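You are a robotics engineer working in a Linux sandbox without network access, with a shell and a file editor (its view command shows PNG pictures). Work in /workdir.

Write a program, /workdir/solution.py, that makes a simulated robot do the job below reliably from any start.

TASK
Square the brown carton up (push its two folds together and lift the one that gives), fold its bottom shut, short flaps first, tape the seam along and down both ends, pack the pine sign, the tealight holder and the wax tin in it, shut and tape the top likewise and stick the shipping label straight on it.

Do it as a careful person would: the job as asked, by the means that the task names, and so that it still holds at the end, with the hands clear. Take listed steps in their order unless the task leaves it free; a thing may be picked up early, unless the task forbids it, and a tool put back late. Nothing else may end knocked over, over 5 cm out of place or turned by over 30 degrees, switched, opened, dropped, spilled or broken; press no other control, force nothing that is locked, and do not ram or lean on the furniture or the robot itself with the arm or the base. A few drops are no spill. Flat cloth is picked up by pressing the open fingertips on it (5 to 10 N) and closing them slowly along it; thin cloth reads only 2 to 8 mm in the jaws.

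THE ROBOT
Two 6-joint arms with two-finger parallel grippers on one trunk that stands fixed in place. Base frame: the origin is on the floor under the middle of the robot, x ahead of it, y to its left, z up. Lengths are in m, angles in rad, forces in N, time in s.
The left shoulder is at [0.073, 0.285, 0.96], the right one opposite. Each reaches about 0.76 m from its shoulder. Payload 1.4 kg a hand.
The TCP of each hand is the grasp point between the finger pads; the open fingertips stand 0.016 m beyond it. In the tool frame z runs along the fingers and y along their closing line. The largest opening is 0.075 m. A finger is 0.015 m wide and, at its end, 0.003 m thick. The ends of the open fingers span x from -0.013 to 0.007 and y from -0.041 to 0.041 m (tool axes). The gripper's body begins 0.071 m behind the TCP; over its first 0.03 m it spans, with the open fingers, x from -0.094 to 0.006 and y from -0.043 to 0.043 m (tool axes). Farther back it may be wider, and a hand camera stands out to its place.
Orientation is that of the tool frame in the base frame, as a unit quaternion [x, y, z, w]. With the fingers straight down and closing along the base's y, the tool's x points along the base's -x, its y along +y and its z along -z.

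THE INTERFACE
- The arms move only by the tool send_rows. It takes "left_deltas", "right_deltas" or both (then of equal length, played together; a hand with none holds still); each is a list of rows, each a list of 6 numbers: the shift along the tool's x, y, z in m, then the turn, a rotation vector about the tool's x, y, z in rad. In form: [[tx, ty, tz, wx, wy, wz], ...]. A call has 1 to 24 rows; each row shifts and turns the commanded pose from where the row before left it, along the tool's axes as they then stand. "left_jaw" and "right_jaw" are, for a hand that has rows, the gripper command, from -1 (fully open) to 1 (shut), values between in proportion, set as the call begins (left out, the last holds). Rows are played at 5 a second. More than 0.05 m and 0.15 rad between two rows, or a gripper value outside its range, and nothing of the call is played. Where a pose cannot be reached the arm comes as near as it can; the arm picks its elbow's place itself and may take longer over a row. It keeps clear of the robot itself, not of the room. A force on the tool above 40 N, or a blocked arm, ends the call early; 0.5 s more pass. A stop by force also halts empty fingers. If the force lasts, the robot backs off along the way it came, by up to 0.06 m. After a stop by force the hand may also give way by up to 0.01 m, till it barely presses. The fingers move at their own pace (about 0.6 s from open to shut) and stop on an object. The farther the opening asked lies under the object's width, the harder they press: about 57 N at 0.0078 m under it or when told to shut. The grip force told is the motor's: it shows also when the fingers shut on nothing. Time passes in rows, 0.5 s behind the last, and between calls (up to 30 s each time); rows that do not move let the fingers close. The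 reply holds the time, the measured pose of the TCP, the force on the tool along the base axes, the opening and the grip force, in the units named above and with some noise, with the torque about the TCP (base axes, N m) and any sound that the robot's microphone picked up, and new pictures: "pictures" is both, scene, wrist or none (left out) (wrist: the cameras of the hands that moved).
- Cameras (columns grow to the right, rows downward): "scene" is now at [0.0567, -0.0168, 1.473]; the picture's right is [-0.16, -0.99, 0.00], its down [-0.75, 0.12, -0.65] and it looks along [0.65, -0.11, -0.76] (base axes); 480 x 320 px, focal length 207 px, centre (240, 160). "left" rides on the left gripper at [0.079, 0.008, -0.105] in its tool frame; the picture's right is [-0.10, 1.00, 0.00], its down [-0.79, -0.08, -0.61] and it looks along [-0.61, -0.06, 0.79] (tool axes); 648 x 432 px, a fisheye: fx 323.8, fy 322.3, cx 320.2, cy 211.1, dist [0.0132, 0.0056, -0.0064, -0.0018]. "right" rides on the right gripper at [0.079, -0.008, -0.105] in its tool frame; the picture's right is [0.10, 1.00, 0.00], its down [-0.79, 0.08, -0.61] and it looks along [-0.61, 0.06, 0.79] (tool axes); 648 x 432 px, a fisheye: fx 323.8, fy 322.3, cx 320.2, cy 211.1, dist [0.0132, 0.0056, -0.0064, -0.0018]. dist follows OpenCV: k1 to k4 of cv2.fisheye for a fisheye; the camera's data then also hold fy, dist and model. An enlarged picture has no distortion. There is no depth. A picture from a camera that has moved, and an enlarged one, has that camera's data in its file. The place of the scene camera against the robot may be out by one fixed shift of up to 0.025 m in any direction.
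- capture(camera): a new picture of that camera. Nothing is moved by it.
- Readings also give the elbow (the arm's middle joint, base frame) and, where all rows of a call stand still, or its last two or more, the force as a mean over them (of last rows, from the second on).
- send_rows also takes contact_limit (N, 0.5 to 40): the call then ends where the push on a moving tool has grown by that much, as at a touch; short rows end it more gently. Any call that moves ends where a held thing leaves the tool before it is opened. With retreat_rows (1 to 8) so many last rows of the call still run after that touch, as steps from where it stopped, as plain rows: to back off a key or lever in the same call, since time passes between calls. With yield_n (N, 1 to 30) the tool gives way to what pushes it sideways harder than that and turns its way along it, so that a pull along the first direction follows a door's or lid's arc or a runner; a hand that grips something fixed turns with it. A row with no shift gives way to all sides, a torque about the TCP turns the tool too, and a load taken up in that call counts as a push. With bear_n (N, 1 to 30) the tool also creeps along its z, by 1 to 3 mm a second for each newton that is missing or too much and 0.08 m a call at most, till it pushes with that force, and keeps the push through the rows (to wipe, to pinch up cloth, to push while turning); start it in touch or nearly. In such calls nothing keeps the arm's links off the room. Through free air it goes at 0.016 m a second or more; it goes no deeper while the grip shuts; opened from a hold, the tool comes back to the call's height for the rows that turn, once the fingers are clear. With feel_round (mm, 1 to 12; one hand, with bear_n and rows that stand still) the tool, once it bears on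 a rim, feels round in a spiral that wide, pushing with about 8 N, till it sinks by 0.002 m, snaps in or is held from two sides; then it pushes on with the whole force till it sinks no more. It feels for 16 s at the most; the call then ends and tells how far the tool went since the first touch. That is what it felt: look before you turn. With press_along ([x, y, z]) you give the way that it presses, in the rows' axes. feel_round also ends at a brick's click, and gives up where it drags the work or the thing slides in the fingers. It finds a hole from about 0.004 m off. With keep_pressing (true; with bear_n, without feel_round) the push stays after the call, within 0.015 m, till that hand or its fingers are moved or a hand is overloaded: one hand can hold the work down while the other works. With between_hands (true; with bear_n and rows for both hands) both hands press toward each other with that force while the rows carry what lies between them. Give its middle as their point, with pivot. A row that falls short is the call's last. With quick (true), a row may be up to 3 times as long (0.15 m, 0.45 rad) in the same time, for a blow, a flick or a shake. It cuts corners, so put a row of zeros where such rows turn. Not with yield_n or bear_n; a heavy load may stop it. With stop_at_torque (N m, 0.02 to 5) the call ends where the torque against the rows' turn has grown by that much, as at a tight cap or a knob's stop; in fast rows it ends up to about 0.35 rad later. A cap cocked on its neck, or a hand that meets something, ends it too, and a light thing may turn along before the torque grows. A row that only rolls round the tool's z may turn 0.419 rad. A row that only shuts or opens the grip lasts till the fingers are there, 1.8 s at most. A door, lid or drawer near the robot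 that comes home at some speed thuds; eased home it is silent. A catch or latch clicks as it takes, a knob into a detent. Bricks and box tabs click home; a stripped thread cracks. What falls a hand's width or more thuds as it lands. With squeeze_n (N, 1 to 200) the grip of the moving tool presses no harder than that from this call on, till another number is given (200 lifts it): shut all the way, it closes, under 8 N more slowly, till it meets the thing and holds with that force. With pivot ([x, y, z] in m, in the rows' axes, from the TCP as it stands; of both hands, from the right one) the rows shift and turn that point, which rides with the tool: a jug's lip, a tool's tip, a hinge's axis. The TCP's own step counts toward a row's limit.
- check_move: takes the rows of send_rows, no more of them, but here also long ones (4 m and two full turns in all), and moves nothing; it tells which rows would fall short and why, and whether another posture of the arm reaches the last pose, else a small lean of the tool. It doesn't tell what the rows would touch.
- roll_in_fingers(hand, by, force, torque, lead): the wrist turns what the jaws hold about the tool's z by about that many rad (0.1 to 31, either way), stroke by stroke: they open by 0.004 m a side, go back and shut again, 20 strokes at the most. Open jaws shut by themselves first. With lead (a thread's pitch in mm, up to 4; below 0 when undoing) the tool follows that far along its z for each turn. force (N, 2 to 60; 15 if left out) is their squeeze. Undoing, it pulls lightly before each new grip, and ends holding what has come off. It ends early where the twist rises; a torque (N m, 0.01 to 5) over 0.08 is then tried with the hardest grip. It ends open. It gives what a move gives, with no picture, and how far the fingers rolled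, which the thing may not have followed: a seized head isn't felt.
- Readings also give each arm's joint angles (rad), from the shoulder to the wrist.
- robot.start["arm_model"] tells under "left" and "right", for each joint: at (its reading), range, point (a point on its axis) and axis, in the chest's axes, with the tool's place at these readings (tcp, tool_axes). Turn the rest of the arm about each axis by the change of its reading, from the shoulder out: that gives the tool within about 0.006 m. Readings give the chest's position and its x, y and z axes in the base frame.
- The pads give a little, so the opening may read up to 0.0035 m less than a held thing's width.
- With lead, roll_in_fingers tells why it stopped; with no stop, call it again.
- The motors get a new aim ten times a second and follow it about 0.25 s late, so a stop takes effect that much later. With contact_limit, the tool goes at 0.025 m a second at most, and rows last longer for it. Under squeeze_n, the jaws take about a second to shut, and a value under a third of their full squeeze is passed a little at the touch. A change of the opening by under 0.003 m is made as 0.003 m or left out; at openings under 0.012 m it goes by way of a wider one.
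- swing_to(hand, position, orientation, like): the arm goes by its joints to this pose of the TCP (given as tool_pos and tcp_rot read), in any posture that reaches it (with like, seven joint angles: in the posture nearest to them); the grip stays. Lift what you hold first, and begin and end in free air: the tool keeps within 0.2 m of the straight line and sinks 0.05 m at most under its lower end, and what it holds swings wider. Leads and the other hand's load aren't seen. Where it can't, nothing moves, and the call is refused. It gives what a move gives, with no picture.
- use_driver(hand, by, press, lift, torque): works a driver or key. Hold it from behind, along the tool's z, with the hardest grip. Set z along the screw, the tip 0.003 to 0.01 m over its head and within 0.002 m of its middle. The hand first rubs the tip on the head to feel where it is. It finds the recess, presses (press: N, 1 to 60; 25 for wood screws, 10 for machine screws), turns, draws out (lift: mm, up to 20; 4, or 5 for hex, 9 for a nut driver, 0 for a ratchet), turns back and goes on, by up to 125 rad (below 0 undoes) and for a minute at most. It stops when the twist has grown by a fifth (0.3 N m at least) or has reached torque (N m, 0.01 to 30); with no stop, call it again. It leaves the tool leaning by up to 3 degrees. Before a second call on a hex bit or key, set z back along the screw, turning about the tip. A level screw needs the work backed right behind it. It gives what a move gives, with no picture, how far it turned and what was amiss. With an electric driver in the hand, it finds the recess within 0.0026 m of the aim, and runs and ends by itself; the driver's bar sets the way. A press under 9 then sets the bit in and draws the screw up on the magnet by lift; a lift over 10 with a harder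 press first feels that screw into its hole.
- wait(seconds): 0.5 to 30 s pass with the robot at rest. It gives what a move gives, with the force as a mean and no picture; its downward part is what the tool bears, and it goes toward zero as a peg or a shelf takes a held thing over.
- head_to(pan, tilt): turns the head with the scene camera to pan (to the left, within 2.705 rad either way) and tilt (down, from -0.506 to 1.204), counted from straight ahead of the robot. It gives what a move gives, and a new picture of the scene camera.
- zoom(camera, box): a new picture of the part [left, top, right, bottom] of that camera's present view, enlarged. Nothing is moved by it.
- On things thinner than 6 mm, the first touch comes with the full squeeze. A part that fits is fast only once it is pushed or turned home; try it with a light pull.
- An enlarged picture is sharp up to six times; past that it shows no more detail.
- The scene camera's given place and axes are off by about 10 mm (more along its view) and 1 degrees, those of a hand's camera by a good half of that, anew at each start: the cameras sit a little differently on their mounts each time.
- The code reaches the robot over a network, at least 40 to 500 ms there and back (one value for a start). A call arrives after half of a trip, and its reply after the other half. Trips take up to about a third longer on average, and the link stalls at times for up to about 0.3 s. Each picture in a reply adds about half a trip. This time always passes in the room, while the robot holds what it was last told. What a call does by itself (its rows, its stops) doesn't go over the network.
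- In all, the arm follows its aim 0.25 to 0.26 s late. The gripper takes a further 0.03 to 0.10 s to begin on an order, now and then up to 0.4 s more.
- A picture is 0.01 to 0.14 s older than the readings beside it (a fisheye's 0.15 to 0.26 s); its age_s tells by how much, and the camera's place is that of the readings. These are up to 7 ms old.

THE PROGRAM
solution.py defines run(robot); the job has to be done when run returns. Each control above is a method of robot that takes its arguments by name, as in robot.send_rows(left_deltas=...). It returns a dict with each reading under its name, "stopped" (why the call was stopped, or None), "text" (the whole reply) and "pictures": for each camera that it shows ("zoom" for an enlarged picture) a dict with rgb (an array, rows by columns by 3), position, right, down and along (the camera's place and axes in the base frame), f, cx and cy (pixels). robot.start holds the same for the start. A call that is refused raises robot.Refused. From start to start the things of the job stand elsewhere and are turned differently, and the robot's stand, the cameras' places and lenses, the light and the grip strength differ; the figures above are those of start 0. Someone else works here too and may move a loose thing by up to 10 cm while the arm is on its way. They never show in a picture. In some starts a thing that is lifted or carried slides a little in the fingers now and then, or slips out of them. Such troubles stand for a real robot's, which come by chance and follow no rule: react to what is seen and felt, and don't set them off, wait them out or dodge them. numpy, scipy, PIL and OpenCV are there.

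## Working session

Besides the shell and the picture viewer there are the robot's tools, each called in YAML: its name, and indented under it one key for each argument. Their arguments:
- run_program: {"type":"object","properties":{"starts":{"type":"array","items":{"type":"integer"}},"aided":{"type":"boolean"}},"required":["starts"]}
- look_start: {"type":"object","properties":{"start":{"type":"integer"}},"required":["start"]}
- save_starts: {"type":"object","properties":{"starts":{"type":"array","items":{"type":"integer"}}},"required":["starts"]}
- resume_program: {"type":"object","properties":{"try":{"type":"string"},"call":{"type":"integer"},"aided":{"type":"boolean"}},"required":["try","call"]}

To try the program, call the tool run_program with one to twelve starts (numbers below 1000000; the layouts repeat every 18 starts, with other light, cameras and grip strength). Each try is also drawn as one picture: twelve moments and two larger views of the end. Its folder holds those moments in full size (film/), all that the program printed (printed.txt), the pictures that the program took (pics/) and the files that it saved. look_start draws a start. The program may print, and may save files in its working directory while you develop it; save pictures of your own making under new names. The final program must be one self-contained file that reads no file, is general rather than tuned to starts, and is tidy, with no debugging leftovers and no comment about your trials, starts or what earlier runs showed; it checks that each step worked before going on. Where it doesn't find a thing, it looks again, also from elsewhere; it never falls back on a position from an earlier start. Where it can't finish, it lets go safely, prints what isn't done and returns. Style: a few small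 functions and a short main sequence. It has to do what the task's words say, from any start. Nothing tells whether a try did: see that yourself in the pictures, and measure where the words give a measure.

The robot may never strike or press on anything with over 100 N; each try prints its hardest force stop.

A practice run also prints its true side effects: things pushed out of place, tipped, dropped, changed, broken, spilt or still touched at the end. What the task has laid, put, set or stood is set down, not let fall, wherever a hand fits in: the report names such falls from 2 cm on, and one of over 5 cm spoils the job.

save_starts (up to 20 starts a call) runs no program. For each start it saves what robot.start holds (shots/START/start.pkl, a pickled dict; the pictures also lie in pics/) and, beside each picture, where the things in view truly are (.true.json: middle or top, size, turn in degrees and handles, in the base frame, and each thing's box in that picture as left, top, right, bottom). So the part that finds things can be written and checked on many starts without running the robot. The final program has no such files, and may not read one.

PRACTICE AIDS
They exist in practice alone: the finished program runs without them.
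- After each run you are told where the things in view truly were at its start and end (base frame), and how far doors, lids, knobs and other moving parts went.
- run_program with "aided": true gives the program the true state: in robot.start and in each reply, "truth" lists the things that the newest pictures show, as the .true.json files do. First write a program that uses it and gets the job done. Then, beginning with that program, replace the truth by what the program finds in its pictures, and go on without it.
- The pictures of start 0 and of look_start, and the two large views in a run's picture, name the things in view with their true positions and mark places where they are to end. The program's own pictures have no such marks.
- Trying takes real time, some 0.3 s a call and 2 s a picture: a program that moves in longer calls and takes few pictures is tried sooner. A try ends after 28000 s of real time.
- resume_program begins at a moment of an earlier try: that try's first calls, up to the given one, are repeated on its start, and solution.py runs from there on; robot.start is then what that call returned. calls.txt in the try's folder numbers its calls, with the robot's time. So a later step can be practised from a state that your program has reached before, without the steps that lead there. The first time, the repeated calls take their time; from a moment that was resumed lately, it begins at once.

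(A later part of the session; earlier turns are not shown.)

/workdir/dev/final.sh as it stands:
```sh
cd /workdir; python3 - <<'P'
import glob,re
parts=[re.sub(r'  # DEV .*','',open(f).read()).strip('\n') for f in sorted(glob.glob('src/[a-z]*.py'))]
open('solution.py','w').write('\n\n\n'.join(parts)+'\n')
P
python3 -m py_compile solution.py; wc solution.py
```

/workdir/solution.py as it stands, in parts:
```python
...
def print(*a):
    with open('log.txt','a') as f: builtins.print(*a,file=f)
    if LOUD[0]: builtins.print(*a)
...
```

```bash
cd /workdir && sh dev/final.sh && grep -n -i "DEV\|truth\|pickle\|imwrite" solution.py; python3 -c "import ast;ast.parse(open('solution.py').read());print('ok')"; wc -l solution.py; diff <(cat final_246.py) solution.py | wc -l; cp solution.py final_251.py
```

```text
  2444  15404 124157 solution.py
ok
2444 solution.py
283
```

run_program:
  starts: [2012,2013,2014,2015,2016,2017,2018,2019,2020,2021,2022,2023]

```text
start 2012: the program ran to its end; ended at 1099 s after 614 calls; force stops 0; side effects: none; picture: runs/251_start2012/film.png
truly, at the start (base frame, m): pine sign middle [0.267, -0.421, 0.764], turned 57.0 degrees; brown carton inside top [0.285, -0.005, 0.818], turned -90.0 degrees; tealight holder middle [0.394, -0.45, 0.775], turned 51.0 degrees; wax tin middle [0.337, -0.53, 0.769], turned 55.0 degrees; shipping label middle [0.405, 0.357, 0.83], turned -90.0 degrees; brown carton left bottom flap middle [0.245, 0.025, 0.748], turned to 0.0 degrees (shut 90.0, open 0.0); brown carton left wall middle [0.33, 0.025, 0.748], turned to 2.0 degrees (shut 90.0, open 0.0); brown carton front bottom flap middle [0.241, -0.005, 0.742], turned to 0.0 degrees (shut 90.0, open 0.0); brown carton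 back wall middle [0.33, -0.155, 0.751], turned to 178.0 degrees (shut 90.0, open 0.0); brown carton left top flap middle [0.415, 0.025, 0.748], turned to 0.0 degrees (shut 90.0, open 0.0); brown carton front top flap middle [0.419, -0.005, 0.742], turned to 0.0 degrees (shut 90.0, open 0.0); brown carton back bottom flap middle [0.241, -0.155, 0.751], turned to 0.0 degrees (shut 90.0, open 0.0); brown carton back top flap middle [0.419, -0.155, 0.751], turned to 0.0 degrees (shut 90.0, open 0.0); red tape gun middle [0.334, 0.217, 0.784], turned 0.0 degrees; red work board middle [0.324, -0.462, 0.747], turned 55.0 degrees; black work board middle [0.34, 0.285, 0.747], turned -90.0 degrees
truly, at the end (base frame, m): brown carton middle [0.424, -0.053, 0.792], turned -121.0 degrees; pine sign middle [0.389, -0.028, 0.757], turned 57.0 degrees; brown carton inside top [0.358, -0.014, 0.748], turned -121.0 degrees; tealight holder middle [0.328, 0.007, 0.764], turned 146.0 degrees; wax tin middle [0.39, -0.023, 0.78], turned 163.0 degrees; shipping label middle [0.337, 0.003, 0.845], turned 148.0 degrees; red work board middle [0.324, -0.462, 0.747], turned 55.0 degrees; label feeder middle [0.431, 0.357, 0.792], turned -90.0 degrees; black work board middle [0.34, 0.285, 0.747], turned -90.0 degrees; red tape gun middle [0.341, 0.219, 0.784], turned 0.0 degrees; scrap tray middle [0.358, 0.81, 0.752], turned -90.0 degrees; brown carton right wall middle [0.304, -0.102, 0.792], turned to 92.3 degrees (shut 90.0, open 0.0)
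truly, parts that move: brown carton left bottom flap turns from 90 (shut) to 0 (open) degrees: 0 at the start, -44.5 to 172 on the way, 89.7 at the end; brown carton left wall turns from 90 (shut) to 0 (open) degrees: 2 at the start, 2 to 135 on the way, 92.3 at the end; brown carton front bottom flap turns from 90 (shut) to 0 (open) degrees: 0 at the start, 0 to 90.5 on the way, 90 at the end; brown carton back wall turns from 90 (shut) to 0 (open) degrees: 178 at the start, 45 to 178 on the way, 87.7 at the end; brown carton left top flap turns from 90 (shut) to 0 (open) degrees: 0 at the start, -69.9 to 172 on the way, 92.4 at the end; brown carton front top flap turns from 90 (shut) to 0 (open) degrees: 0 at the start, -3.2 to 90.5 on the way, 90.5 at the end; brown carton back bottom flap turns from 90 (shut) to 0 (open) degrees: 0 at the start, -7.9 to 90.4 on the way, 90 at the end; brown carton back top flap turns from 90 (shut) to 0 (open) degrees: 0 at the start, -0.6 to 90.4 on the way, 90 at the end
The carton is packed, taped and labelled.

start 2013: the program ran to its end; ended at 1316 s after 647 calls; force stops 0; side effects: none; picture: runs/251_start2013/film.png
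truly, at the start (base frame, m): pine sign middle [0.345, -0.432, 0.764], turned 2.0 degrees; brown carton inside top [0.26, -0.012, 0.818], turned -92.0 degrees; tealight holder middle [0.395, -0.552, 0.775], turned -4.0 degrees; wax tin middle [0.297, -0.551, 0.769], turned 0.0 degrees; shipping label middle [0.42, 0.341, 0.83], turned -89.0 degrees; brown carton left wall middle [0.306, 0.016, 0.748], turned to 2.0 degrees (shut 90.0, open 0.0); brown carton left bottom flap middle [0.221, 0.019, 0.748], turned to 0.0 degrees (shut 90.0, open 0.0); brown carton front bottom flap middle [0.216, -0.011, 0.742], turned to 0.0 degrees (shut 90.0, open 0.0); brown carton left top flap middle [0.391, 0.013, 0.748], turned to 0.0 degrees (shut 90.0, open 0.0); red work board middle [0.345, -0.502, 0.747], turned 0.0 degrees; brown carton front top flap middle [0.394, -0.017, 0.742], turned to 0.0 degrees (shut 90.0, open 0.0); red tape gun middle [0.351, 0.2, 0.784], turned 1.0 degrees; brown carton back wall middle [0.299, -0.164, 0.751], turned to 178.0 degrees (shut 90.0, open 0.0); brown carton back bottom flap middle [0.211, -0.16, 0.751], turned to 0.0 degrees (shut 90.0, open 0.0); brown carton right top flap middle [0.383, -0.197, 0.744], turned to -0.0 degrees (shut 90.0, open 0.0); brown carton right wall middle [0.298, -0.194, 0.744], turned to 2.0 degrees (shut 90.0, open 0.0)
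truly, at the end (base frame, m): brown carton middle [0.406, -0.063, 0.792], turned -121.0 degrees; pine sign middle [0.365, -0.042, 0.757], turned 56.0 degrees; brown carton inside top [0.341, -0.023, 0.748], turned -121.0 degrees; wax tin middle [0.365, -0.044, 0.78], turned 102.0 degrees; shipping label middle [0.318, -0.009, 0.845], turned 148.0 degrees; red work board middle [0.345, -0.502, 0.747], turned 0.0 degrees; label feeder middle [0.446, 0.342, 0.792], turned -89.0 degrees; black work board middle [0.356, 0.268, 0.747], turned -89.0 degrees; scrap tray middle [0.358, 0.76, 0.752], turned -90.0 degrees; red tape gun middle [0.348, 0.205, 0.784], turned 3.0 degrees; brown carton right wall middle [0.286, -0.111, 0.792], turned to 92.2 degrees (shut 90.0, open 0.0)
truly, parts that move: brown carton left wall turns from 90 (shut) to 0 (open) degrees: 2 at the start, 2 to 135 on the way, 92.2 at the end; brown carton left bottom flap turns from 90 (shut) to 0 (open) degrees: 0 at the start, -44.8 to 172 on the way, 89.7 at the end; brown carton front bottom flap turns from 90 (shut) to 0 (open) degrees: 0 at the start, 0 to 90.5 on the way, 90 at the end; brown carton left top flap turns from 90 (shut) to 0 (open) degrees: 0 at the start, -69.9 to 172 on the way, 93.8 at the end; brown carton front top flap turns from 90 (shut) to 0 (open) degrees: 0 at the start, -1.9 to 90.5 on the way, 90.5 at the end; brown carton back wall turns from 90 (shut) to 0 (open) degrees: 178 at the start, 45 to 178 on the way, 87.8 at the end; brown carton back bottom flap turns from 90 (shut) to 0 (open) degrees: 0 at the start, -8 to 90.5 on the way, 90 at the end; brown carton right top flap turns from 90 (shut) to 0 (open) degrees: -0 at the start, -69.7 to 172 on the way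, 98.1 at the end
The carton is packed, taped and labelled.

start 2014: the program ran to its end; ended at 1228 s after 690 calls; force stops 0; side effects: none; picture: runs/251_start2014/film.png
truly, at the start (base frame, m): pine sign middle [0.4, -0.382, 0.764], turned 99.0 degrees; brown carton inside top [0.244, 0.075, 0.818], turned -77.0 degrees; tealight holder middle [0.512, -0.317, 0.775], turned 93.0 degrees; wax tin middle [0.525, -0.415, 0.769], turned 97.0 degrees; shipping label middle [0.441, 0.447, 0.83], turned -85.0 degrees; brown carton left wall middle [0.28, 0.115, 0.748], turned to 2.0 degrees (shut 90.0, open 0.0); brown carton left top flap middle [0.363, 0.134, 0.748], turned to 0.0 degrees (shut 90.0, open 0.0); brown carton front top flap middle [0.374, 0.106, 0.742], turned to 0.0 degrees (shut 90.0, open 0.0); brown carton left bottom flap middle [0.197, 0.095, 0.748], turned to 0.0 degrees (shut 90.0, open 0.0); brown carton front bottom flap middle [0.201, 0.065, 0.742], turned to 0.0 degrees (shut 90.0, open 0.0); brown carton back wall middle [0.322, -0.06, 0.751], turned to 178.0 degrees (shut 90.0, open 0.0); brown carton back top flap middle [0.408, -0.04, 0.751], turned to 0.0 degrees (shut 90.0, open 0.0); red tape gun middle [0.382, 0.302, 0.784], turned 5.0 degrees; brown carton back bottom flap middle [0.235, -0.081, 0.751], turned to 0.0 degrees (shut 90.0, open 0.0); brown carton right wall middle [0.329, -0.09, 0.744], turned to 2.0 degrees (shut 90.0, open 0.0); brown carton right top flap middle [0.411, -0.07, 0.744], turned to -0.0 degrees (shut 90.0, open 0.0)
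truly, at the end (base frame, m): brown carton middle [0.404, 0.027, 0.792], turned -99.0 degrees; pine sign middle [0.356, 0.036, 0.757], turned -98.0 degrees; brown carton inside top [0.328, 0.039, 0.748], turned -99.0 degrees; tealight holder middle [0.292, 0.044, 0.764], turned -101.0 degrees; wax tin middle [0.358, 0.032, 0.78], turned -98.0 degrees; shipping label middle [0.299, 0.031, 0.845], turned 169.0 degrees; black work board middle [0.383, 0.37, 0.747], turned -85.0 degrees; label feeder middle [0.467, 0.449, 0.792], turned -85.0 degrees; red tape gun middle [0.387, 0.301, 0.784], turned 4.0 degrees; red work board middle [0.469, -0.373, 0.747], turned 97.0 degrees; brown carton left wall middle [0.344, 0.143, 0.792], turned to 88.8 degrees (shut 90.0, open 0.0); brown carton left top flap middle [0.339, 0.105, 0.836], turned to 94.8 degrees (shut 90.0, open 0.0)
truly, parts that move: brown carton left wall turns from 90 (shut) to 0 (open) degrees: 2 at the start, 2 to 135 on the way, 88.8 at the end; brown carton left top flap turns from 90 (shut) to 0 (open) degrees: 0 at the start, -69.9 to 172 on the way, 94.8 at the end; brown carton front top flap turns from 90 (shut) to 0 (open) degrees: 0 at the start, -2.2 to 90.6 on the way, 90.6 at the end; brown carton left bottom flap turns from 90 (shut) to 0 (open) degrees: 0 at the start, -44.8 to 172 on the way, 89.7 at the end; brown carton front bottom flap turns from 90 (shut) to 0 (open) degrees: 0 at the start, 0 to 90.6 on the way, 90 at the end; brown carton back wall turns from 90 (shut) to 0 (open) degrees: 178 at the start, 45 to 178 on the way, 91.2 at the end; brown carton back top flap turns from 90 (shut) to 0 (open) degrees: 0 at the start, -1.6 to 90.6 on the way, 90.3 at the end; brown carton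 back bottom flap turns from 90 (shut) to 0 (open) degrees: 0 at the start, -9.3 to 90.6 on the way, 90.1 at the end
The carton is packed, taped and labelled.

start 2015: the program ran to its end; ended at 1198 s after 676 calls; force stops 0; side effects: none; picture: runs/251_start2015/film.png
truly, at the start (base frame, m): pine sign middle [0.493, -0.445, 0.764], turned -91.0 degrees; brown carton inside top [0.297, 0.006, 0.818], turned -79.0 degrees; tealight holder middle [0.371, -0.49, 0.775], turned -97.0 degrees; wax tin middle [0.376, -0.392, 0.769], turned -93.0 degrees; shipping label middle [0.464, 0.365, 0.83], turned -91.0 degrees; brown carton left bottom flap middle [0.252, 0.028, 0.748], turned to 0.0 degrees (shut 90.0, open 0.0); brown carton front bottom flap middle [0.254, -0.002, 0.742], turned to 0.0 degrees (shut 90.0, open 0.0); brown carton left wall middle [0.335, 0.045, 0.748], turned to 2.0 degrees (shut 90.0, open 0.0); brown carton back bottom flap middle [0.283, -0.149, 0.751], turned to 0.0 degrees (shut 90.0, open 0.0); brown carton back wall middle [0.37, -0.132, 0.751], turned to 178.0 degrees (shut 90.0, open 0.0); brown carton left top flap middle [0.418, 0.061, 0.748], turned to 0.0 degrees (shut 90.0, open 0.0); brown carton back top flap middle [0.457, -0.115, 0.751], turned to 0.0 degrees (shut 90.0, open 0.0); brown carton front top flap middle [0.428, 0.032, 0.742], turned to 0.0 degrees (shut 90.0, open 0.0); red tape gun middle [0.39, 0.226, 0.784], turned -1.0 degrees; red work board middle [0.424, -0.442, 0.747], turned -93.0 degrees; carton leaflet middle [0.636, -0.088, 0.873], turned -88.0 degrees
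truly, at the end (base frame, m): brown carton middle [0.459, -0.007, 0.792], turned -99.0 degrees; pine sign middle [0.416, 0.0, 0.757], turned 79.0 degrees; brown carton inside top [0.383, 0.005, 0.748], turned -99.0 degrees; tealight holder middle [0.348, 0.01, 0.764], turned -11.0 degrees; wax tin middle [0.418, 0.002, 0.78], turned 35.0 degrees; shipping label middle [0.357, 0.009, 0.845], turned 170.0 degrees; red work board middle [0.424, -0.442, 0.747], turned -93.0 degrees; black work board middle [0.398, 0.294, 0.747], turned -91.0 degrees; label feeder middle [0.49, 0.364, 0.792], turned -91.0 degrees; red tape gun middle [0.394, 0.227, 0.784], turned -2.0 degrees; scrap tray middle [0.408, 0.81, 0.752], turned -90.0 degrees
truly, parts that move: brown carton left bottom flap turns from 90 (shut) to 0 (open) degrees: 0 at the start, -44.4 to 172 on the way, 89.7 at the end; brown carton front bottom flap turns from 90 (shut) to 0 (open) degrees: 0 at the start, 0 to 90.6 on the way, 90 at the end; brown carton left wall turns from 90 (shut) to 0 (open) degrees: 2 at the start, 2 to 135 on the way, 90.7 at the end; brown carton back bottom flap turns from 90 (shut) to 0 (open) degrees: 0 at the start, -10.7 to 90.7 on the way, 90 at the end; brown carton back wall turns from 90 (shut) to 0 (open) degrees: 178 at the start, 45 to 178 on the way, 89.3 at the end; brown carton left top flap turns from 90 (shut) to 0 (open) degrees: 0 at the start, -69.6 to 172 on the way, 93.7 at the end; brown carton back top flap turns from 90 (shut) to 0 (open) degrees: 0 at the start, -0.2 to 90.6 on the way, 90.3 at the end; brown carton front top flap turns from 90 (shut) to 0 (open) degrees: 0 at the start, -3.4 to 90.6 on the way, 90.6 at the end
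The carton is packed, taped and labelled.

start 2016: the program ran to its end; ended at 1223 s after 635 calls; force stops 0; side effects: none; picture: runs/251_start2016/film.png
truly, at the start (base frame, m): pine sign middle [0.582, -0.487, 0.764], turned -94.0 degrees; brown carton inside top [0.386, -0.092, 0.818], turned -93.0 degrees; tealight holder middle [0.458, -0.525, 0.775], turned -100.0 degrees; wax tin middle [0.468, -0.427, 0.769], turned -96.0 degrees; shipping label middle [0.628, 0.351, 0.83], turned -87.0 degrees; brown carton left bottom flap middle [0.347, -0.06, 0.748], turned to 0.0 degrees (shut 90.0, open 0.0); brown carton front bottom flap middle [0.341, -0.09, 0.742], turned to 0.0 degrees (shut 90.0, open 0.0); brown carton left wall middle [0.432, -0.064, 0.748], turned to 2.0 degrees (shut 90.0, open 0.0); brown carton left top flap middle [0.516, -0.068, 0.748], turned to 0.0 degrees (shut 90.0, open 0.0); brown carton back bottom flap middle [0.334, -0.239, 0.751], turned to 0.0 degrees (shut 90.0, open 0.0); brown carton right bottom flap middle [0.337, -0.27, 0.744], turned to -0.0 degrees (shut 90.0, open 0.0); brown carton back wall middle [0.423, -0.244, 0.751], turned to 178.0 degrees (shut 90.0, open 0.0); red work board middle [0.513, -0.48, 0.747], turned -96.0 degrees; red tape gun middle [0.562, 0.208, 0.784], turned 3.0 degrees; brown carton back top flap middle [0.512, -0.248, 0.751], turned to 0.0 degrees (shut 90.0, open 0.0)
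truly, at the end (base frame, m): brown carton middle [0.454, -0.01, 0.792], turned -97.0 degrees; pine sign middle [0.41, -0.001, 0.757], turned -98.0 degrees; brown carton inside top [0.378, -0.001, 0.748], turned -97.0 degrees; tealight holder middle [0.342, 0.008, 0.764], turned -8.0 degrees; wax tin middle [0.411, 0.001, 0.78], turned 36.0 degrees; shipping label middle [0.351, -0.01, 0.845], turned 171.0 degrees; red work board middle [0.513, -0.48, 0.747], turned -96.0 degrees
truly, parts that move: brown carton left bottom flap turns from 90 (shut) to 0 (open) degrees: 0 at the start, -44.3 to 172 on the way, 89.7 at the end; brown carton front bottom flap turns from 90 (shut) to 0 (open) degrees: 0 at the start, 0 to 90.7 on the way, 90.1 at the end; brown carton left wall turns from 90 (shut) to 0 (open) degrees: 2 at the start, 2 to 135 on the way, 92.2 at the end; brown carton left top flap turns from 90 (shut) to 0 (open) degrees: 0 at the start, -70 to 172 on the way, 93.1 at the end; brown carton back bottom flap turns from 90 (shut) to 0 (open) degrees: 0 at the start, -11 to 90.4 on the way, 90 at the end; brown carton right bottom flap turns from 90 (shut) to 0 (open) degrees: -0 at the start, -43.7 to 172 on the way, 89.9 at the end; brown carton back wall turns from 90 (shut) to 0 (open) degrees: 178 at the start, 45 to 178 on the way, 87.8 at the end; brown carton back top flap turns from 90 (shut) to 0 (open) degrees: 0 at the start, -1.3 to 90.4 on the way, 90.2 at the end
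The carton is packed, taped and labelled.

start 2017: the program ran to its end; ended at 1168 s after 649 calls; force stops 0; side effects: none; picture: runs/251_start2017/film.png
truly, at the start (base frame, m): brown carton middle [0.43, 0.045, 0.742], turned -90.0 degrees; pine sign middle [0.591, -0.479, 0.764], turned -143.0 degrees; brown carton inside top [0.385, 0.045, 0.818], turned -90.0 degrees; tealight holder middle [0.482, -0.409, 0.775], turned -149.0 degrees; wax tin middle [0.562, -0.353, 0.769], turned -145.0 degrees; shipping label middle [0.505, 0.407, 0.83], turned -90.0 degrees; black work board middle [0.44, 0.335, 0.747], turned -90.0 degrees; red tape gun middle [0.433, 0.267, 0.784], turned 0.0 degrees; label feeder middle [0.531, 0.407, 0.792], turned -90.0 degrees; red work board middle [0.551, -0.422, 0.747], turned -145.0 degrees; brown carton left bottom flap middle [0.345, 0.075, 0.748], turned to 0.0 degrees (shut 90.0, open 0.0); brown carton right bottom flap middle [0.345, -0.135, 0.744], turned to -0.0 degrees (shut 90.0, open 0.0); brown carton left wall middle [0.43, 0.075, 0.748], turned to 2.0 degrees (shut 90.0, open 0.0); brown carton front bottom flap middle [0.341, 0.045, 0.742], turned to 0.0 degrees (shut 90.0, open 0.0)
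truly, at the end (base frame, m): brown carton middle [0.463, 0.026, 0.792], turned -101.0 degrees; brown carton inside top [0.387, 0.04, 0.748], turned -101.0 degrees; shipping label middle [0.363, 0.026, 0.845], turned 168.0 degrees; black work board middle [0.44, 0.335, 0.747], turned -90.0 degrees; label feeder middle [0.531, 0.407, 0.792], turned -90.0 degrees; red tape gun middle [0.434, 0.266, 0.784], turned 0.0 degrees; red work board middle [0.551, -0.422, 0.747], turned -145.0 degrees; brown carton left wall middle [0.406, 0.142, 0.792], turned to 87.6 degrees (shut 90.0, open 0.0)
truly, parts that move: brown carton left bottom flap turns from 90 (shut) to 0 (open) degrees: 0 at the start, -45.3 to 172 on the way, 89.7 at the end; brown carton right bottom flap turns from 90 (shut) to 0 (open) degrees: -0 at the start, -44.3 to 172 on the way, 89.8 at the end; brown carton left wall turns from 90 (shut) to 0 (open) degrees: 2 at the start, 2 to 135 on the way, 87.6 at the end; brown carton front bottom flap turns from 90 (shut) to 0 (open) degrees: 0 at the start, 0 to 90.4 on the way, 90 at the end; brown carton front top flap turns from 90 (shut) to 0 (open) degrees: 0 at the start, -10.3 to 90.4 on the way, 90.4 at the end; brown carton left top flap turns from 90 (shut) to 0 (open) degrees: 0 at the start, -69.9 to 172 on the way, 93.2 at the end; brown carton back top flap turns from 90 (shut) to 0 (open) degrees: 0 at the start, -0.1 to 90.5 on the way, 90.3 at the end; brown carton right top flap turns from 90 (shut) to 0 (open) degrees: -0 at the start, -69.8 to 162.7 on the way, 94.9 at the end
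The carton is packed, taped and labelled.

start 2018: the program ran to its end; ended at 1288 s after 703 calls; force stops 0; side effects: none; picture: runs/251_start2018/film.png
truly, at the start (base frame, m): pine sign middle [0.388, -0.499, 0.764], turned 94.0 degrees; brown carton inside top [0.382, -0.127, 0.818], turned -82.0 degrees; tealight holder middle [0.507, -0.446, 0.775], turned 88.0 degrees; wax tin middle [0.51, -0.544, 0.769], turned 92.0 degrees; shipping label middle [0.559, 0.344, 0.83], turned -91.0 degrees; brown carton left bottom flap middle [0.338, -0.103, 0.748], turned to 0.0 degrees (shut 90.0, open 0.0); brown carton front bottom flap middle [0.338, -0.133, 0.742], turned to 0.0 degrees (shut 90.0, open 0.0); brown carton left wall middle [0.422, -0.091, 0.748], turned to 2.0 degrees (shut 90.0, open 0.0); brown carton left top flap middle [0.506, -0.079, 0.748], turned to 0.0 degrees (shut 90.0, open 0.0); brown carton front top flap middle [0.514, -0.108, 0.742], turned to 0.0 degrees (shut 90.0, open 0.0); brown carton back bottom flap middle [0.359, -0.282, 0.751], turned to 0.0 degrees (shut 90.0, open 0.0); brown carton back wall middle [0.447, -0.269, 0.751], turned to 178.0 degrees (shut 90.0, open 0.0); red work board middle [0.458, -0.497, 0.747], turned 92.0 degrees; red tape gun middle [0.485, 0.205, 0.784], turned -1.0 degrees; brown carton back top flap middle [0.535, -0.257, 0.751], turned to 0.0 degrees (shut 90.0, open 0.0); black work board middle [0.493, 0.273, 0.747], turned -91.0 degrees
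truly, at the end (base frame, m): brown carton middle [0.457, -0.03, 0.792], turned -98.0 degrees; pine sign middle [0.418, -0.025, 0.757], turned -98.0 degrees; brown carton inside top [0.381, -0.02, 0.748], turned -98.0 degrees; tealight holder middle [0.356, -0.014, 0.764], turned -97.0 degrees; wax tin middle [0.423, -0.027, 0.78], turned -70.0 degrees; shipping label middle [0.349, -0.02, 0.845], turned 172.0 degrees; red work board middle [0.459, -0.498, 0.747], turned 92.0 degrees; black work board middle [0.493, 0.273, 0.747], turned -91.0 degrees; label feeder middle [0.585, 0.344, 0.792], turned -91.0 degrees; brown carton right wall middle [0.367, -0.123, 0.792], turned to 91.5 degrees (shut 90.0, open 0.0)
truly, parts that move: brown carton left bottom flap turns from 90 (shut) to 0 (open) degrees: 0 at the start, -44.1 to 172 on the way, 89.7 at the end; brown carton front bottom flap turns from 90 (shut) to 0 (open) degrees: 0 at the start, -1 to 90.6 on the way, 90 at the end; brown carton left wall turns from 90 (shut) to 0 (open) degrees: 2 at the start, 2 to 135 on the way, 91.5 at the end; brown carton left top flap turns from 90 (shut) to 0 (open) degrees: 0 at the start, -69.3 to 172 on the way, 97.8 at the end; brown carton front top flap turns from 90 (shut) to 0 (open) degrees: 0 at the start, -2.6 to 90.7 on the way, 90.7 at the end; brown carton back bottom flap turns from 90 (shut) to 0 (open) degrees: 0 at the start, -13.5 to 90.6 on the way, 90 at the end; brown carton back wall turns from 90 (shut) to 0 (open) degrees: 178 at the start, 45 to 178 on the way, 88.5 at the end; brown carton back top flap turns from 90 (shut) to 0 (open) degrees: 0 at the start, -1.7 to 90.7 on the way, 90.3 at the end
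The carton is packed, taped and labelled.

start 2019: the program ran to its end; ended at 1215 s after 621 calls; force stops 0; side effects: none; picture: runs/251_start2019/film.png
truly, at the start (base frame, m): pine sign middle [0.529, -0.335, 0.764], turned -68.0 degrees; brown carton inside top [0.348, 0.069, 0.818], turned -96.0 degrees; tealight holder middle [0.433, -0.423, 0.775], turned -74.0 degrees; wax tin middle [0.399, -0.331, 0.769], turned -70.0 degrees; shipping label middle [0.569, 0.495, 0.83], turned -93.0 degrees; brown carton back bottom flap middle [0.289, -0.076, 0.751], turned to 0.0 degrees (shut 90.0, open 0.0); brown carton back wall middle [0.378, -0.084, 0.751], turned to 178.0 degrees (shut 90.0, open 0.0); brown carton back top flap middle [0.466, -0.093, 0.751], turned to 0.0 degrees (shut 90.0, open 0.0); brown carton left bottom flap middle [0.311, 0.103, 0.748], turned to 0.0 degrees (shut 90.0, open 0.0); brown carton front bottom flap middle [0.304, 0.074, 0.742], turned to 0.0 degrees (shut 90.0, open 0.0); brown carton left wall middle [0.396, 0.095, 0.748], turned to 2.0 degrees (shut 90.0, open 0.0); red work board middle [0.463, -0.359, 0.747], turned -70.0 degrees; brown carton front top flap middle [0.481, 0.056, 0.742], turned to 0.0 degrees (shut 90.0, open 0.0); brown carton left top flap middle [0.48, 0.086, 0.748], turned to 0.0 degrees (shut 90.0, open 0.0); carton leaflet middle [0.689, 0.014, 0.873], turned -91.0 degrees
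truly, at the end (base frame, m): brown carton middle [0.457, -0.009, 0.792], turned -125.0 degrees; brown carton inside top [0.394, 0.035, 0.748], turned -125.0 degrees; tealight holder middle [0.359, 0.049, 0.763], turned 57.0 degrees; wax tin middle [0.416, 0.013, 0.78], turned 40.0 degrees; shipping label middle [0.569, 0.495, 0.83], turned -93.0 degrees; red tape gun middle [0.361, 0.546, 0.784], turned -102.0 degrees; black work board middle [0.5, 0.426, 0.747], turned -93.0 degrees; label feeder middle [0.595, 0.493, 0.792], turned -93.0 degrees; red work board middle [0.463, -0.359, 0.747], turned -70.0 degrees
truly, parts that move: brown carton back bottom flap turns from 90 (shut) to 0 (open) degrees: 0 at the start, -13.4 to 90.3 on the way, 90 at the end; brown carton back wall turns from 90 (shut) to 0 (open) degrees: 178 at the start, 45 to 178 on the way, 92.5 at the end; brown carton back top flap turns from 90 (shut) to 0 (open) degrees: 0 at the start, 0 to 90.5 on the way, 90.5 at the end; brown carton left bottom flap turns from 90 (shut) to 0 (open) degrees: 0 at the start, -44.6 to 172 on the way, 89.7 at the end; brown carton front bottom flap turns from 90 (shut) to 0 (open) degrees: 0 at the start, 0 to 90.4 on the way, 90 at the end; brown carton left wall turns from 90 (shut) to 0 (open) degrees: 2 at the start, 2 to 135 on the way, 87.5 at the end; brown carton front top flap turns from 90 (shut) to 0 (open) degrees: 0 at the start, -1.9 to 90.4 on the way, 90.2 at the end; brown carton left top flap turns from 90 (shut) to 0 (open) degrees: 0 at the start, -69.6 to 171.4 on the way, 92.3 at the end
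Trouble putting the tape gun back: the fingers do not get down round the handle
Trouble putting the tape gun back: the handle is not between the fingers
Trouble putting the tape gun back: the handle is not between the fingers
Trouble putting the tape gun back: the handle is not between the fingers
Trouble putting the tape gun back: the handle is not between the fingers
Not done: putting the tape gun back; laying the label on; rubbing the label on.

start 2020: the program ran to its end; ended at 1206 s after 658 calls; force stops 0; side effects: none; picture: runs/251_start2020/film.png
truly, at the start (base frame, m): pine sign middle [0.517, -0.491, 0.764], turned -33.0 degrees; brown carton inside top [0.453, -0.12, 0.818], turned -94.0 degrees; tealight holder middle [0.49, -0.618, 0.775], turned -39.0 degrees; wax tin middle [0.409, -0.562, 0.769], turned -35.0 degrees; shipping label middle [0.588, 0.34, 0.83], turned -95.0 degrees; brown carton left bottom flap middle [0.415, -0.087, 0.748], turned to 0.0 degrees (shut 90.0, open 0.0); brown carton front bottom flap middle [0.409, -0.117, 0.742], turned to 0.0 degrees (shut 90.0, open 0.0); brown carton left wall middle [0.499, -0.093, 0.748], turned to 2.0 degrees (shut 90.0, open 0.0); brown carton back bottom flap middle [0.399, -0.266, 0.751], turned to 0.0 degrees (shut 90.0, open 0.0); red work board middle [0.477, -0.548, 0.747], turned -35.0 degrees; brown carton right bottom flap middle [0.4, -0.297, 0.744], turned to -0.0 degrees (shut 90.0, open 0.0); red tape gun middle [0.504, 0.207, 0.784], turned -5.0 degrees; brown carton left top flap middle [0.584, -0.099, 0.748], turned to 0.0 degrees (shut 90.0, open 0.0); brown carton back wall middle [0.487, -0.272, 0.751], turned to 178.0 degrees (shut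 90.0, open 0.0); black work board middle [0.516, 0.274, 0.747], turned -95.0 degrees
truly, at the end (base frame, m): brown carton middle [0.514, -0.027, 0.792], turned -100.0 degrees; shipping label middle [0.414, -0.022, 0.845], turned 170.0 degrees; red work board middle [0.477, -0.548, 0.747], turned -35.0 degrees; black work board middle [0.516, 0.274, 0.747], turned -95.0 degrees
truly, parts that move: brown carton left bottom flap turns from 90 (shut) to 0 (open) degrees: 0 at the start, -44.1 to 158.1 on the way, 89.7 at the end; brown carton front bottom flap turns from 90 (shut) to 0 (open) degrees: 0 at the start, -0.2 to 90.5 on the way, 90 at the end; brown carton left wall turns from 90 (shut) to 0 (open) degrees: 2 at the start, 2 to 135 on the way, 88.3 at the end; brown carton back bottom flap turns from 90 (shut) to 0 (open) degrees: 0 at the start, -10.5 to 90.5 on the way, 90 at the end; brown carton right bottom flap turns from 90 (shut) to 0 (open) degrees: -0 at the start, -44.3 to 172 on the way, 89.7 at the end; brown carton left top flap turns from 90 (shut) to 0 (open) degrees: 0 at the start, -69.7 to 172 on the way, 92.7 at the end; brown carton back wall turns from 90 (shut) to 0 (open) degrees: 178 at the start, 45 to 178 on the way, 91.7 at the end; brown carton front top flap turns from 90 (shut) to 0 (open) degrees: 0 at the start, -3.9 to 90.4 on the way, 90.4 at the end
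Trouble packing the pine sign: the arm was stopped: stopped in row 6 (right hand): the held thing left the tool; the commanded pose is now the measured one
The carton is packed, taped and labelled.

start 2021: the program ran to its end; ended at 1138 s after 634 calls; force stops 0; side effects: none; picture: runs/251_start2021/film.png
truly, at the start (base frame, m): pine sign middle [0.377, -0.387, 0.764], turned 84.0 degrees; brown carton inside top [0.402, 0.066, 0.818], turned -104.0 degrees; tealight holder middle [0.502, -0.354, 0.775], turned 78.0 degrees; wax tin middle [0.489, -0.451, 0.769], turned 82.0 degrees; shipping label middle [0.571, 0.445, 0.83], turned -85.0 degrees; brown carton right bottom flap middle [0.32, -0.099, 0.744], turned to -0.0 degrees (shut 90.0, open 0.0); brown carton back wall middle [0.41, -0.09, 0.751], turned to 178.0 degrees (shut 90.0, open 0.0); brown carton back bottom flap middle [0.323, -0.069, 0.751], turned to 0.0 degrees (shut 90.0, open 0.0); brown carton left bottom flap middle [0.369, 0.105, 0.748], turned to 0.0 degrees (shut 90.0, open 0.0); brown carton front bottom flap middle [0.359, 0.077, 0.742], turned to 0.0 degrees (shut 90.0, open 0.0); brown carton back top flap middle [0.496, -0.111, 0.751], turned to 0.0 degrees (shut 90.0, open 0.0); brown carton left wall middle [0.452, 0.085, 0.748], turned to 2.0 degrees (shut 90.0, open 0.0); red work board middle [0.446, -0.396, 0.747], turned 82.0 degrees; brown carton front top flap middle [0.531, 0.035, 0.742], turned to 0.0 degrees (shut 90.0, open 0.0); brown carton left top flap middle [0.535, 0.065, 0.748], turned to 0.0 degrees (shut 90.0, open 0.0); carton leaflet middle [0.694, -0.012, 0.873], turned -89.0 degrees
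truly, at the end (base frame, m): brown carton middle [0.454, 0.022, 0.792], turned -100.0 degrees; brown carton inside top [0.378, 0.035, 0.748], turned -100.0 degrees; shipping label middle [0.351, 0.026, 0.845], turned 169.0 degrees; red work board middle [0.446, -0.396, 0.747], turned 82.0 degrees; black work board middle [0.512, 0.368, 0.747], turned -85.0 degrees; red tape gun middle [0.513, 0.302, 0.784], turned 4.0 degrees; label feeder middle [0.597, 0.447, 0.792], turned -85.0 degrees; brown carton left wall middle [0.396, 0.137, 0.792], turned to 87.4 degrees (shut 90.0, open 0.0)
truly, parts that move: brown carton right bottom flap turns from 90 (shut) to 0 (open) degrees: -0 at the start, -44.9 to 172 on the way, 89.8 at the end; brown carton back wall turns from 90 (shut) to 0 (open) degrees: 178 at the start, 45 to 178 on the way, 92.6 at the end; brown carton back bottom flap turns from 90 (shut) to 0 (open) degrees: 0 at the start, -8.9 to 90.5 on the way, 90 at the end; brown carton left bottom flap turns from 90 (shut) to 0 (open) degrees: 0 at the start, -44.6 to 172 on the way, 89.7 at the end; brown carton front bottom flap turns from 90 (shut) to 0 (open) degrees: 0 at the start, -0.8 to 90.4 on the way, 90 at the end; brown carton back top flap turns from 90 (shut) to 0 (open) degrees: 0 at the start, 0 to 90.5 on the way, 90.1 at the end; brown carton left wall turns from 90 (shut) to 0 (open) degrees: 2 at the start, 2 to 135 on the way, 87.4 at the end; brown carton front top flap turns from 90 (shut) to 0 (open) degrees: 0 at the start, -2.6 to 90.4 on the way, 90.4 at the end
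The carton is packed, taped and labelled.

start 2022: the program ran to its end; ended at 1712 s after 771 calls; force stops 0; side effects: none; picture: runs/251_start2022/film.png
truly, at the start (base frame, m): pine sign middle [0.513, -0.523, 0.764], turned -168.0 degrees; brown carton inside top [0.466, 0.028, 0.818], turned -107.0 degrees; tealight holder middle [0.442, -0.414, 0.775], turned -174.0 degrees; wax tin middle [0.538, -0.396, 0.769], turned -170.0 degrees; shipping label middle [0.646, 0.452, 0.83], turned -87.0 degrees; brown carton front bottom flap middle [0.424, 0.041, 0.742], turned to 0.0 degrees (shut 90.0, open 0.0); brown carton left bottom flap middle [0.436, 0.069, 0.748], turned to 0.0 degrees (shut 90.0, open 0.0); brown carton back bottom flap middle [0.38, -0.102, 0.751], turned to 0.0 degrees (shut 90.0, open 0.0); brown carton right bottom flap middle [0.374, -0.132, 0.744], turned to -0.0 degrees (shut 90.0, open 0.0); brown carton left wall middle [0.518, 0.044, 0.748], turned to 2.0 degrees (shut 90.0, open 0.0); red work board middle [0.5, -0.454, 0.747], turned -170.0 degrees; brown carton back wall middle [0.464, -0.128, 0.751], turned to 178.0 degrees (shut 90.0, open 0.0); brown carton right wall middle [0.456, -0.157, 0.744], turned to 2.0 degrees (shut 90.0, open 0.0); brown carton left top flap middle [0.599, 0.019, 0.748], turned to 0.0 degrees (shut 90.0, open 0.0); brown carton front top flap middle [0.594, -0.011, 0.742], turned to 0.0 degrees (shut 90.0, open 0.0); brown carton back top flap middle [0.549, -0.154, 0.751], turned to 0.0 degrees (shut 90.0, open 0.0)
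truly, at the end (base frame, m): brown carton middle [0.478, 0.017, 0.792], turned -98.0 degrees; pine sign middle [0.43, 0.023, 0.757], turned -103.0 degrees; brown carton inside top [0.402, 0.029, 0.748], turned -98.0 degrees; tealight holder middle [0.36, 0.031, 0.763], turned -9.0 degrees; shipping label middle [0.375, 0.03, 0.845], turned 171.0 degrees; red work board middle [0.5, -0.454, 0.747], turned -170.0 degrees
truly, parts that move: brown carton front bottom flap turns from 90 (shut) to 0 (open) degrees: 0 at the start, 0 to 90.8 on the way, 90.1 at the end; brown carton left bottom flap turns from 90 (shut) to 0 (open) degrees: 0 at the start, -44.7 to 172 on the way, 89.8 at the end; brown carton back bottom flap turns from 90 (shut) to 0 (open) degrees: 0 at the start, -10.5 to 90.8 on the way, 90.1 at the end; brown carton right bottom flap turns from 90 (shut) to 0 (open) degrees: -0 at the start, -42.7 to 172 on the way, 89.8 at the end; brown carton left wall turns from 90 (shut) to 0 (open) degrees: 2 at the start, 2 to 135 on the way, 90.3 at the end; brown carton back wall turns from 90 (shut) to 0 (open) degrees: 178 at the start, 45 to 178 on the way, 89.7 at the end; brown carton right wall turns from 90 (shut) to 0 (open) degrees: 2 at the start, 2 to 135 on the way, 90.3 at the end; brown carton left top flap turns from 90 (shut) to 0 (open) degrees: 0 at the start, -69.6 to 172 on the way, 95.8 at the end
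Trouble finding the things: the red board is not found
Trouble laying the tape gun aside: the tape gun is not in its place
Trouble packing the pine sign: the fingers have come down on the pine sign
The carton is packed, taped and labelled.

start 2023: the program ran to its end; ended at 714 s after 394 calls; force stops 0; side effects: none; picture: runs/251_start2023/film.png
truly, at the start (base frame, m): pine sign middle [0.495, -0.566, 0.764], turned 175.0 degrees; brown carton inside top [0.409, -0.025, 0.818], turned -86.0 degrees; tealight holder middle [0.461, -0.44, 0.775], turned 169.0 degrees; wax tin middle [0.558, -0.453, 0.769], turned 173.0 degrees; shipping label middle [0.563, 0.333, 0.83], turned -93.0 degrees; brown carton left bottom flap middle [0.367, 0.003, 0.748], turned to 0.0 degrees (shut 90.0, open 0.0); brown carton front bottom flap middle [0.365, -0.028, 0.742], turned to 0.0 degrees (shut 90.0, open 0.0); brown carton back bottom flap middle [0.375, -0.177, 0.751], turned to 0.0 degrees (shut 90.0, open 0.0); brown carton left wall middle [0.452, 0.008, 0.748], turned to 2.0 degrees (shut 90.0, open 0.0); brown carton back wall middle [0.464, -0.171, 0.751], turned to 178.0 degrees (shut 90.0, open 0.0); brown carton back top flap middle [0.553, -0.166, 0.751], turned to 0.0 degrees (shut 90.0, open 0.0); red tape gun middle [0.484, 0.197, 0.784], turned -3.0 degrees; brown carton left top flap middle [0.537, 0.014, 0.748], turned to 0.0 degrees (shut 90.0, open 0.0); red work board middle [0.504, -0.496, 0.747], turned 173.0 degrees; brown carton front top flap middle [0.543, -0.016, 0.742], turned to 0.0 degrees (shut 90.0, open 0.0); black work board middle [0.494, 0.264, 0.747], turned -93.0 degrees
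truly, at the end (base frame, m): brown carton middle [0.329, 0.008, 0.866], turned -123.0 degrees; pine sign middle [0.495, -0.566, 0.764], turned 175.0 degrees; tealight holder middle [0.461, -0.44, 0.775], turned 169.0 degrees; wax tin middle [0.558, -0.453, 0.769], turned 173.0 degrees; shipping label middle [0.563, 0.329, 0.83], turned -91.0 degrees; red work board middle [0.504, -0.496, 0.747], turned 173.0 degrees; brown carton right wall middle [0.333, -0.126, 0.866], turned to 87.4 degrees (shut 90.0, open 0.0); brown carton right bottom flap middle [0.355, -0.095, 0.912], turned to 91.9 degrees (shut 90.0, open 0.0); black work board middle [0.494, 0.264, 0.747], turned -93.0 degrees; brown carton right top flap middle [0.333, -0.126, 0.782], turned to 0.0 degrees (shut 90.0, open 0.0)
truly, parts that move: brown carton left bottom flap turns from 90 (shut) to 0 (open) degrees: 0 at the start, -43.5 to 164.1 on the way, 89.5 at the end; brown carton front bottom flap turns from 90 (shut) to 0 (open) degrees: 0 at the start, -1.5 to 90.4 on the way, 53.4 at the end; brown carton back bottom flap turns from 90 (shut) to 0 (open) degrees: 0 at the start, -11.1 to 90.5 on the way, 53.4 at the end; brown carton left wall turns from 90 (shut) to 0 (open) degrees: 2 at the start, 2 to 135 on the way, 88 at the end; brown carton back wall turns from 90 (shut) to 0 (open) degrees: 178 at the start, 45 to 178 on the way, 92.6 at the end; brown carton back top flap turns from 90 (shut) to 0 (open) degrees: 0 at the start, -1.2 to 2.6 on the way, 2.5 at the end; brown carton left top flap turns from 90 (shut) to 0 (open) degrees: 0 at the start, 0 to 0 on the way, -0 at the end; brown carton front top flap turns from 90 (shut) to 0 (open) degrees: 0 at the start, -1.1 to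 4.9 on the way, 2.3 at the end
Trouble shutting and taping the bottom: the arm was stopped: stopped in row 14 (left hand): the held thing left the tool; the commanded pose is now the measured one
Trouble shutting and taping the bottom: the handle is not between the fingers
Trouble shutting and taping the bottom: the tape gun is not found
Trouble shutting and taping the bottom: the tape gun is not found
Trouble shutting and taping the bottom: the tape gun is not found
Not done: shutting and taping the bottom; turning the carton upright; opening it wide; packing the pine sign; packing the tealight holder; packing the wax tin; folding the short top flaps; shutting and taping the top; putting the tape gun back; laying the label on; rubbing the label on.
```

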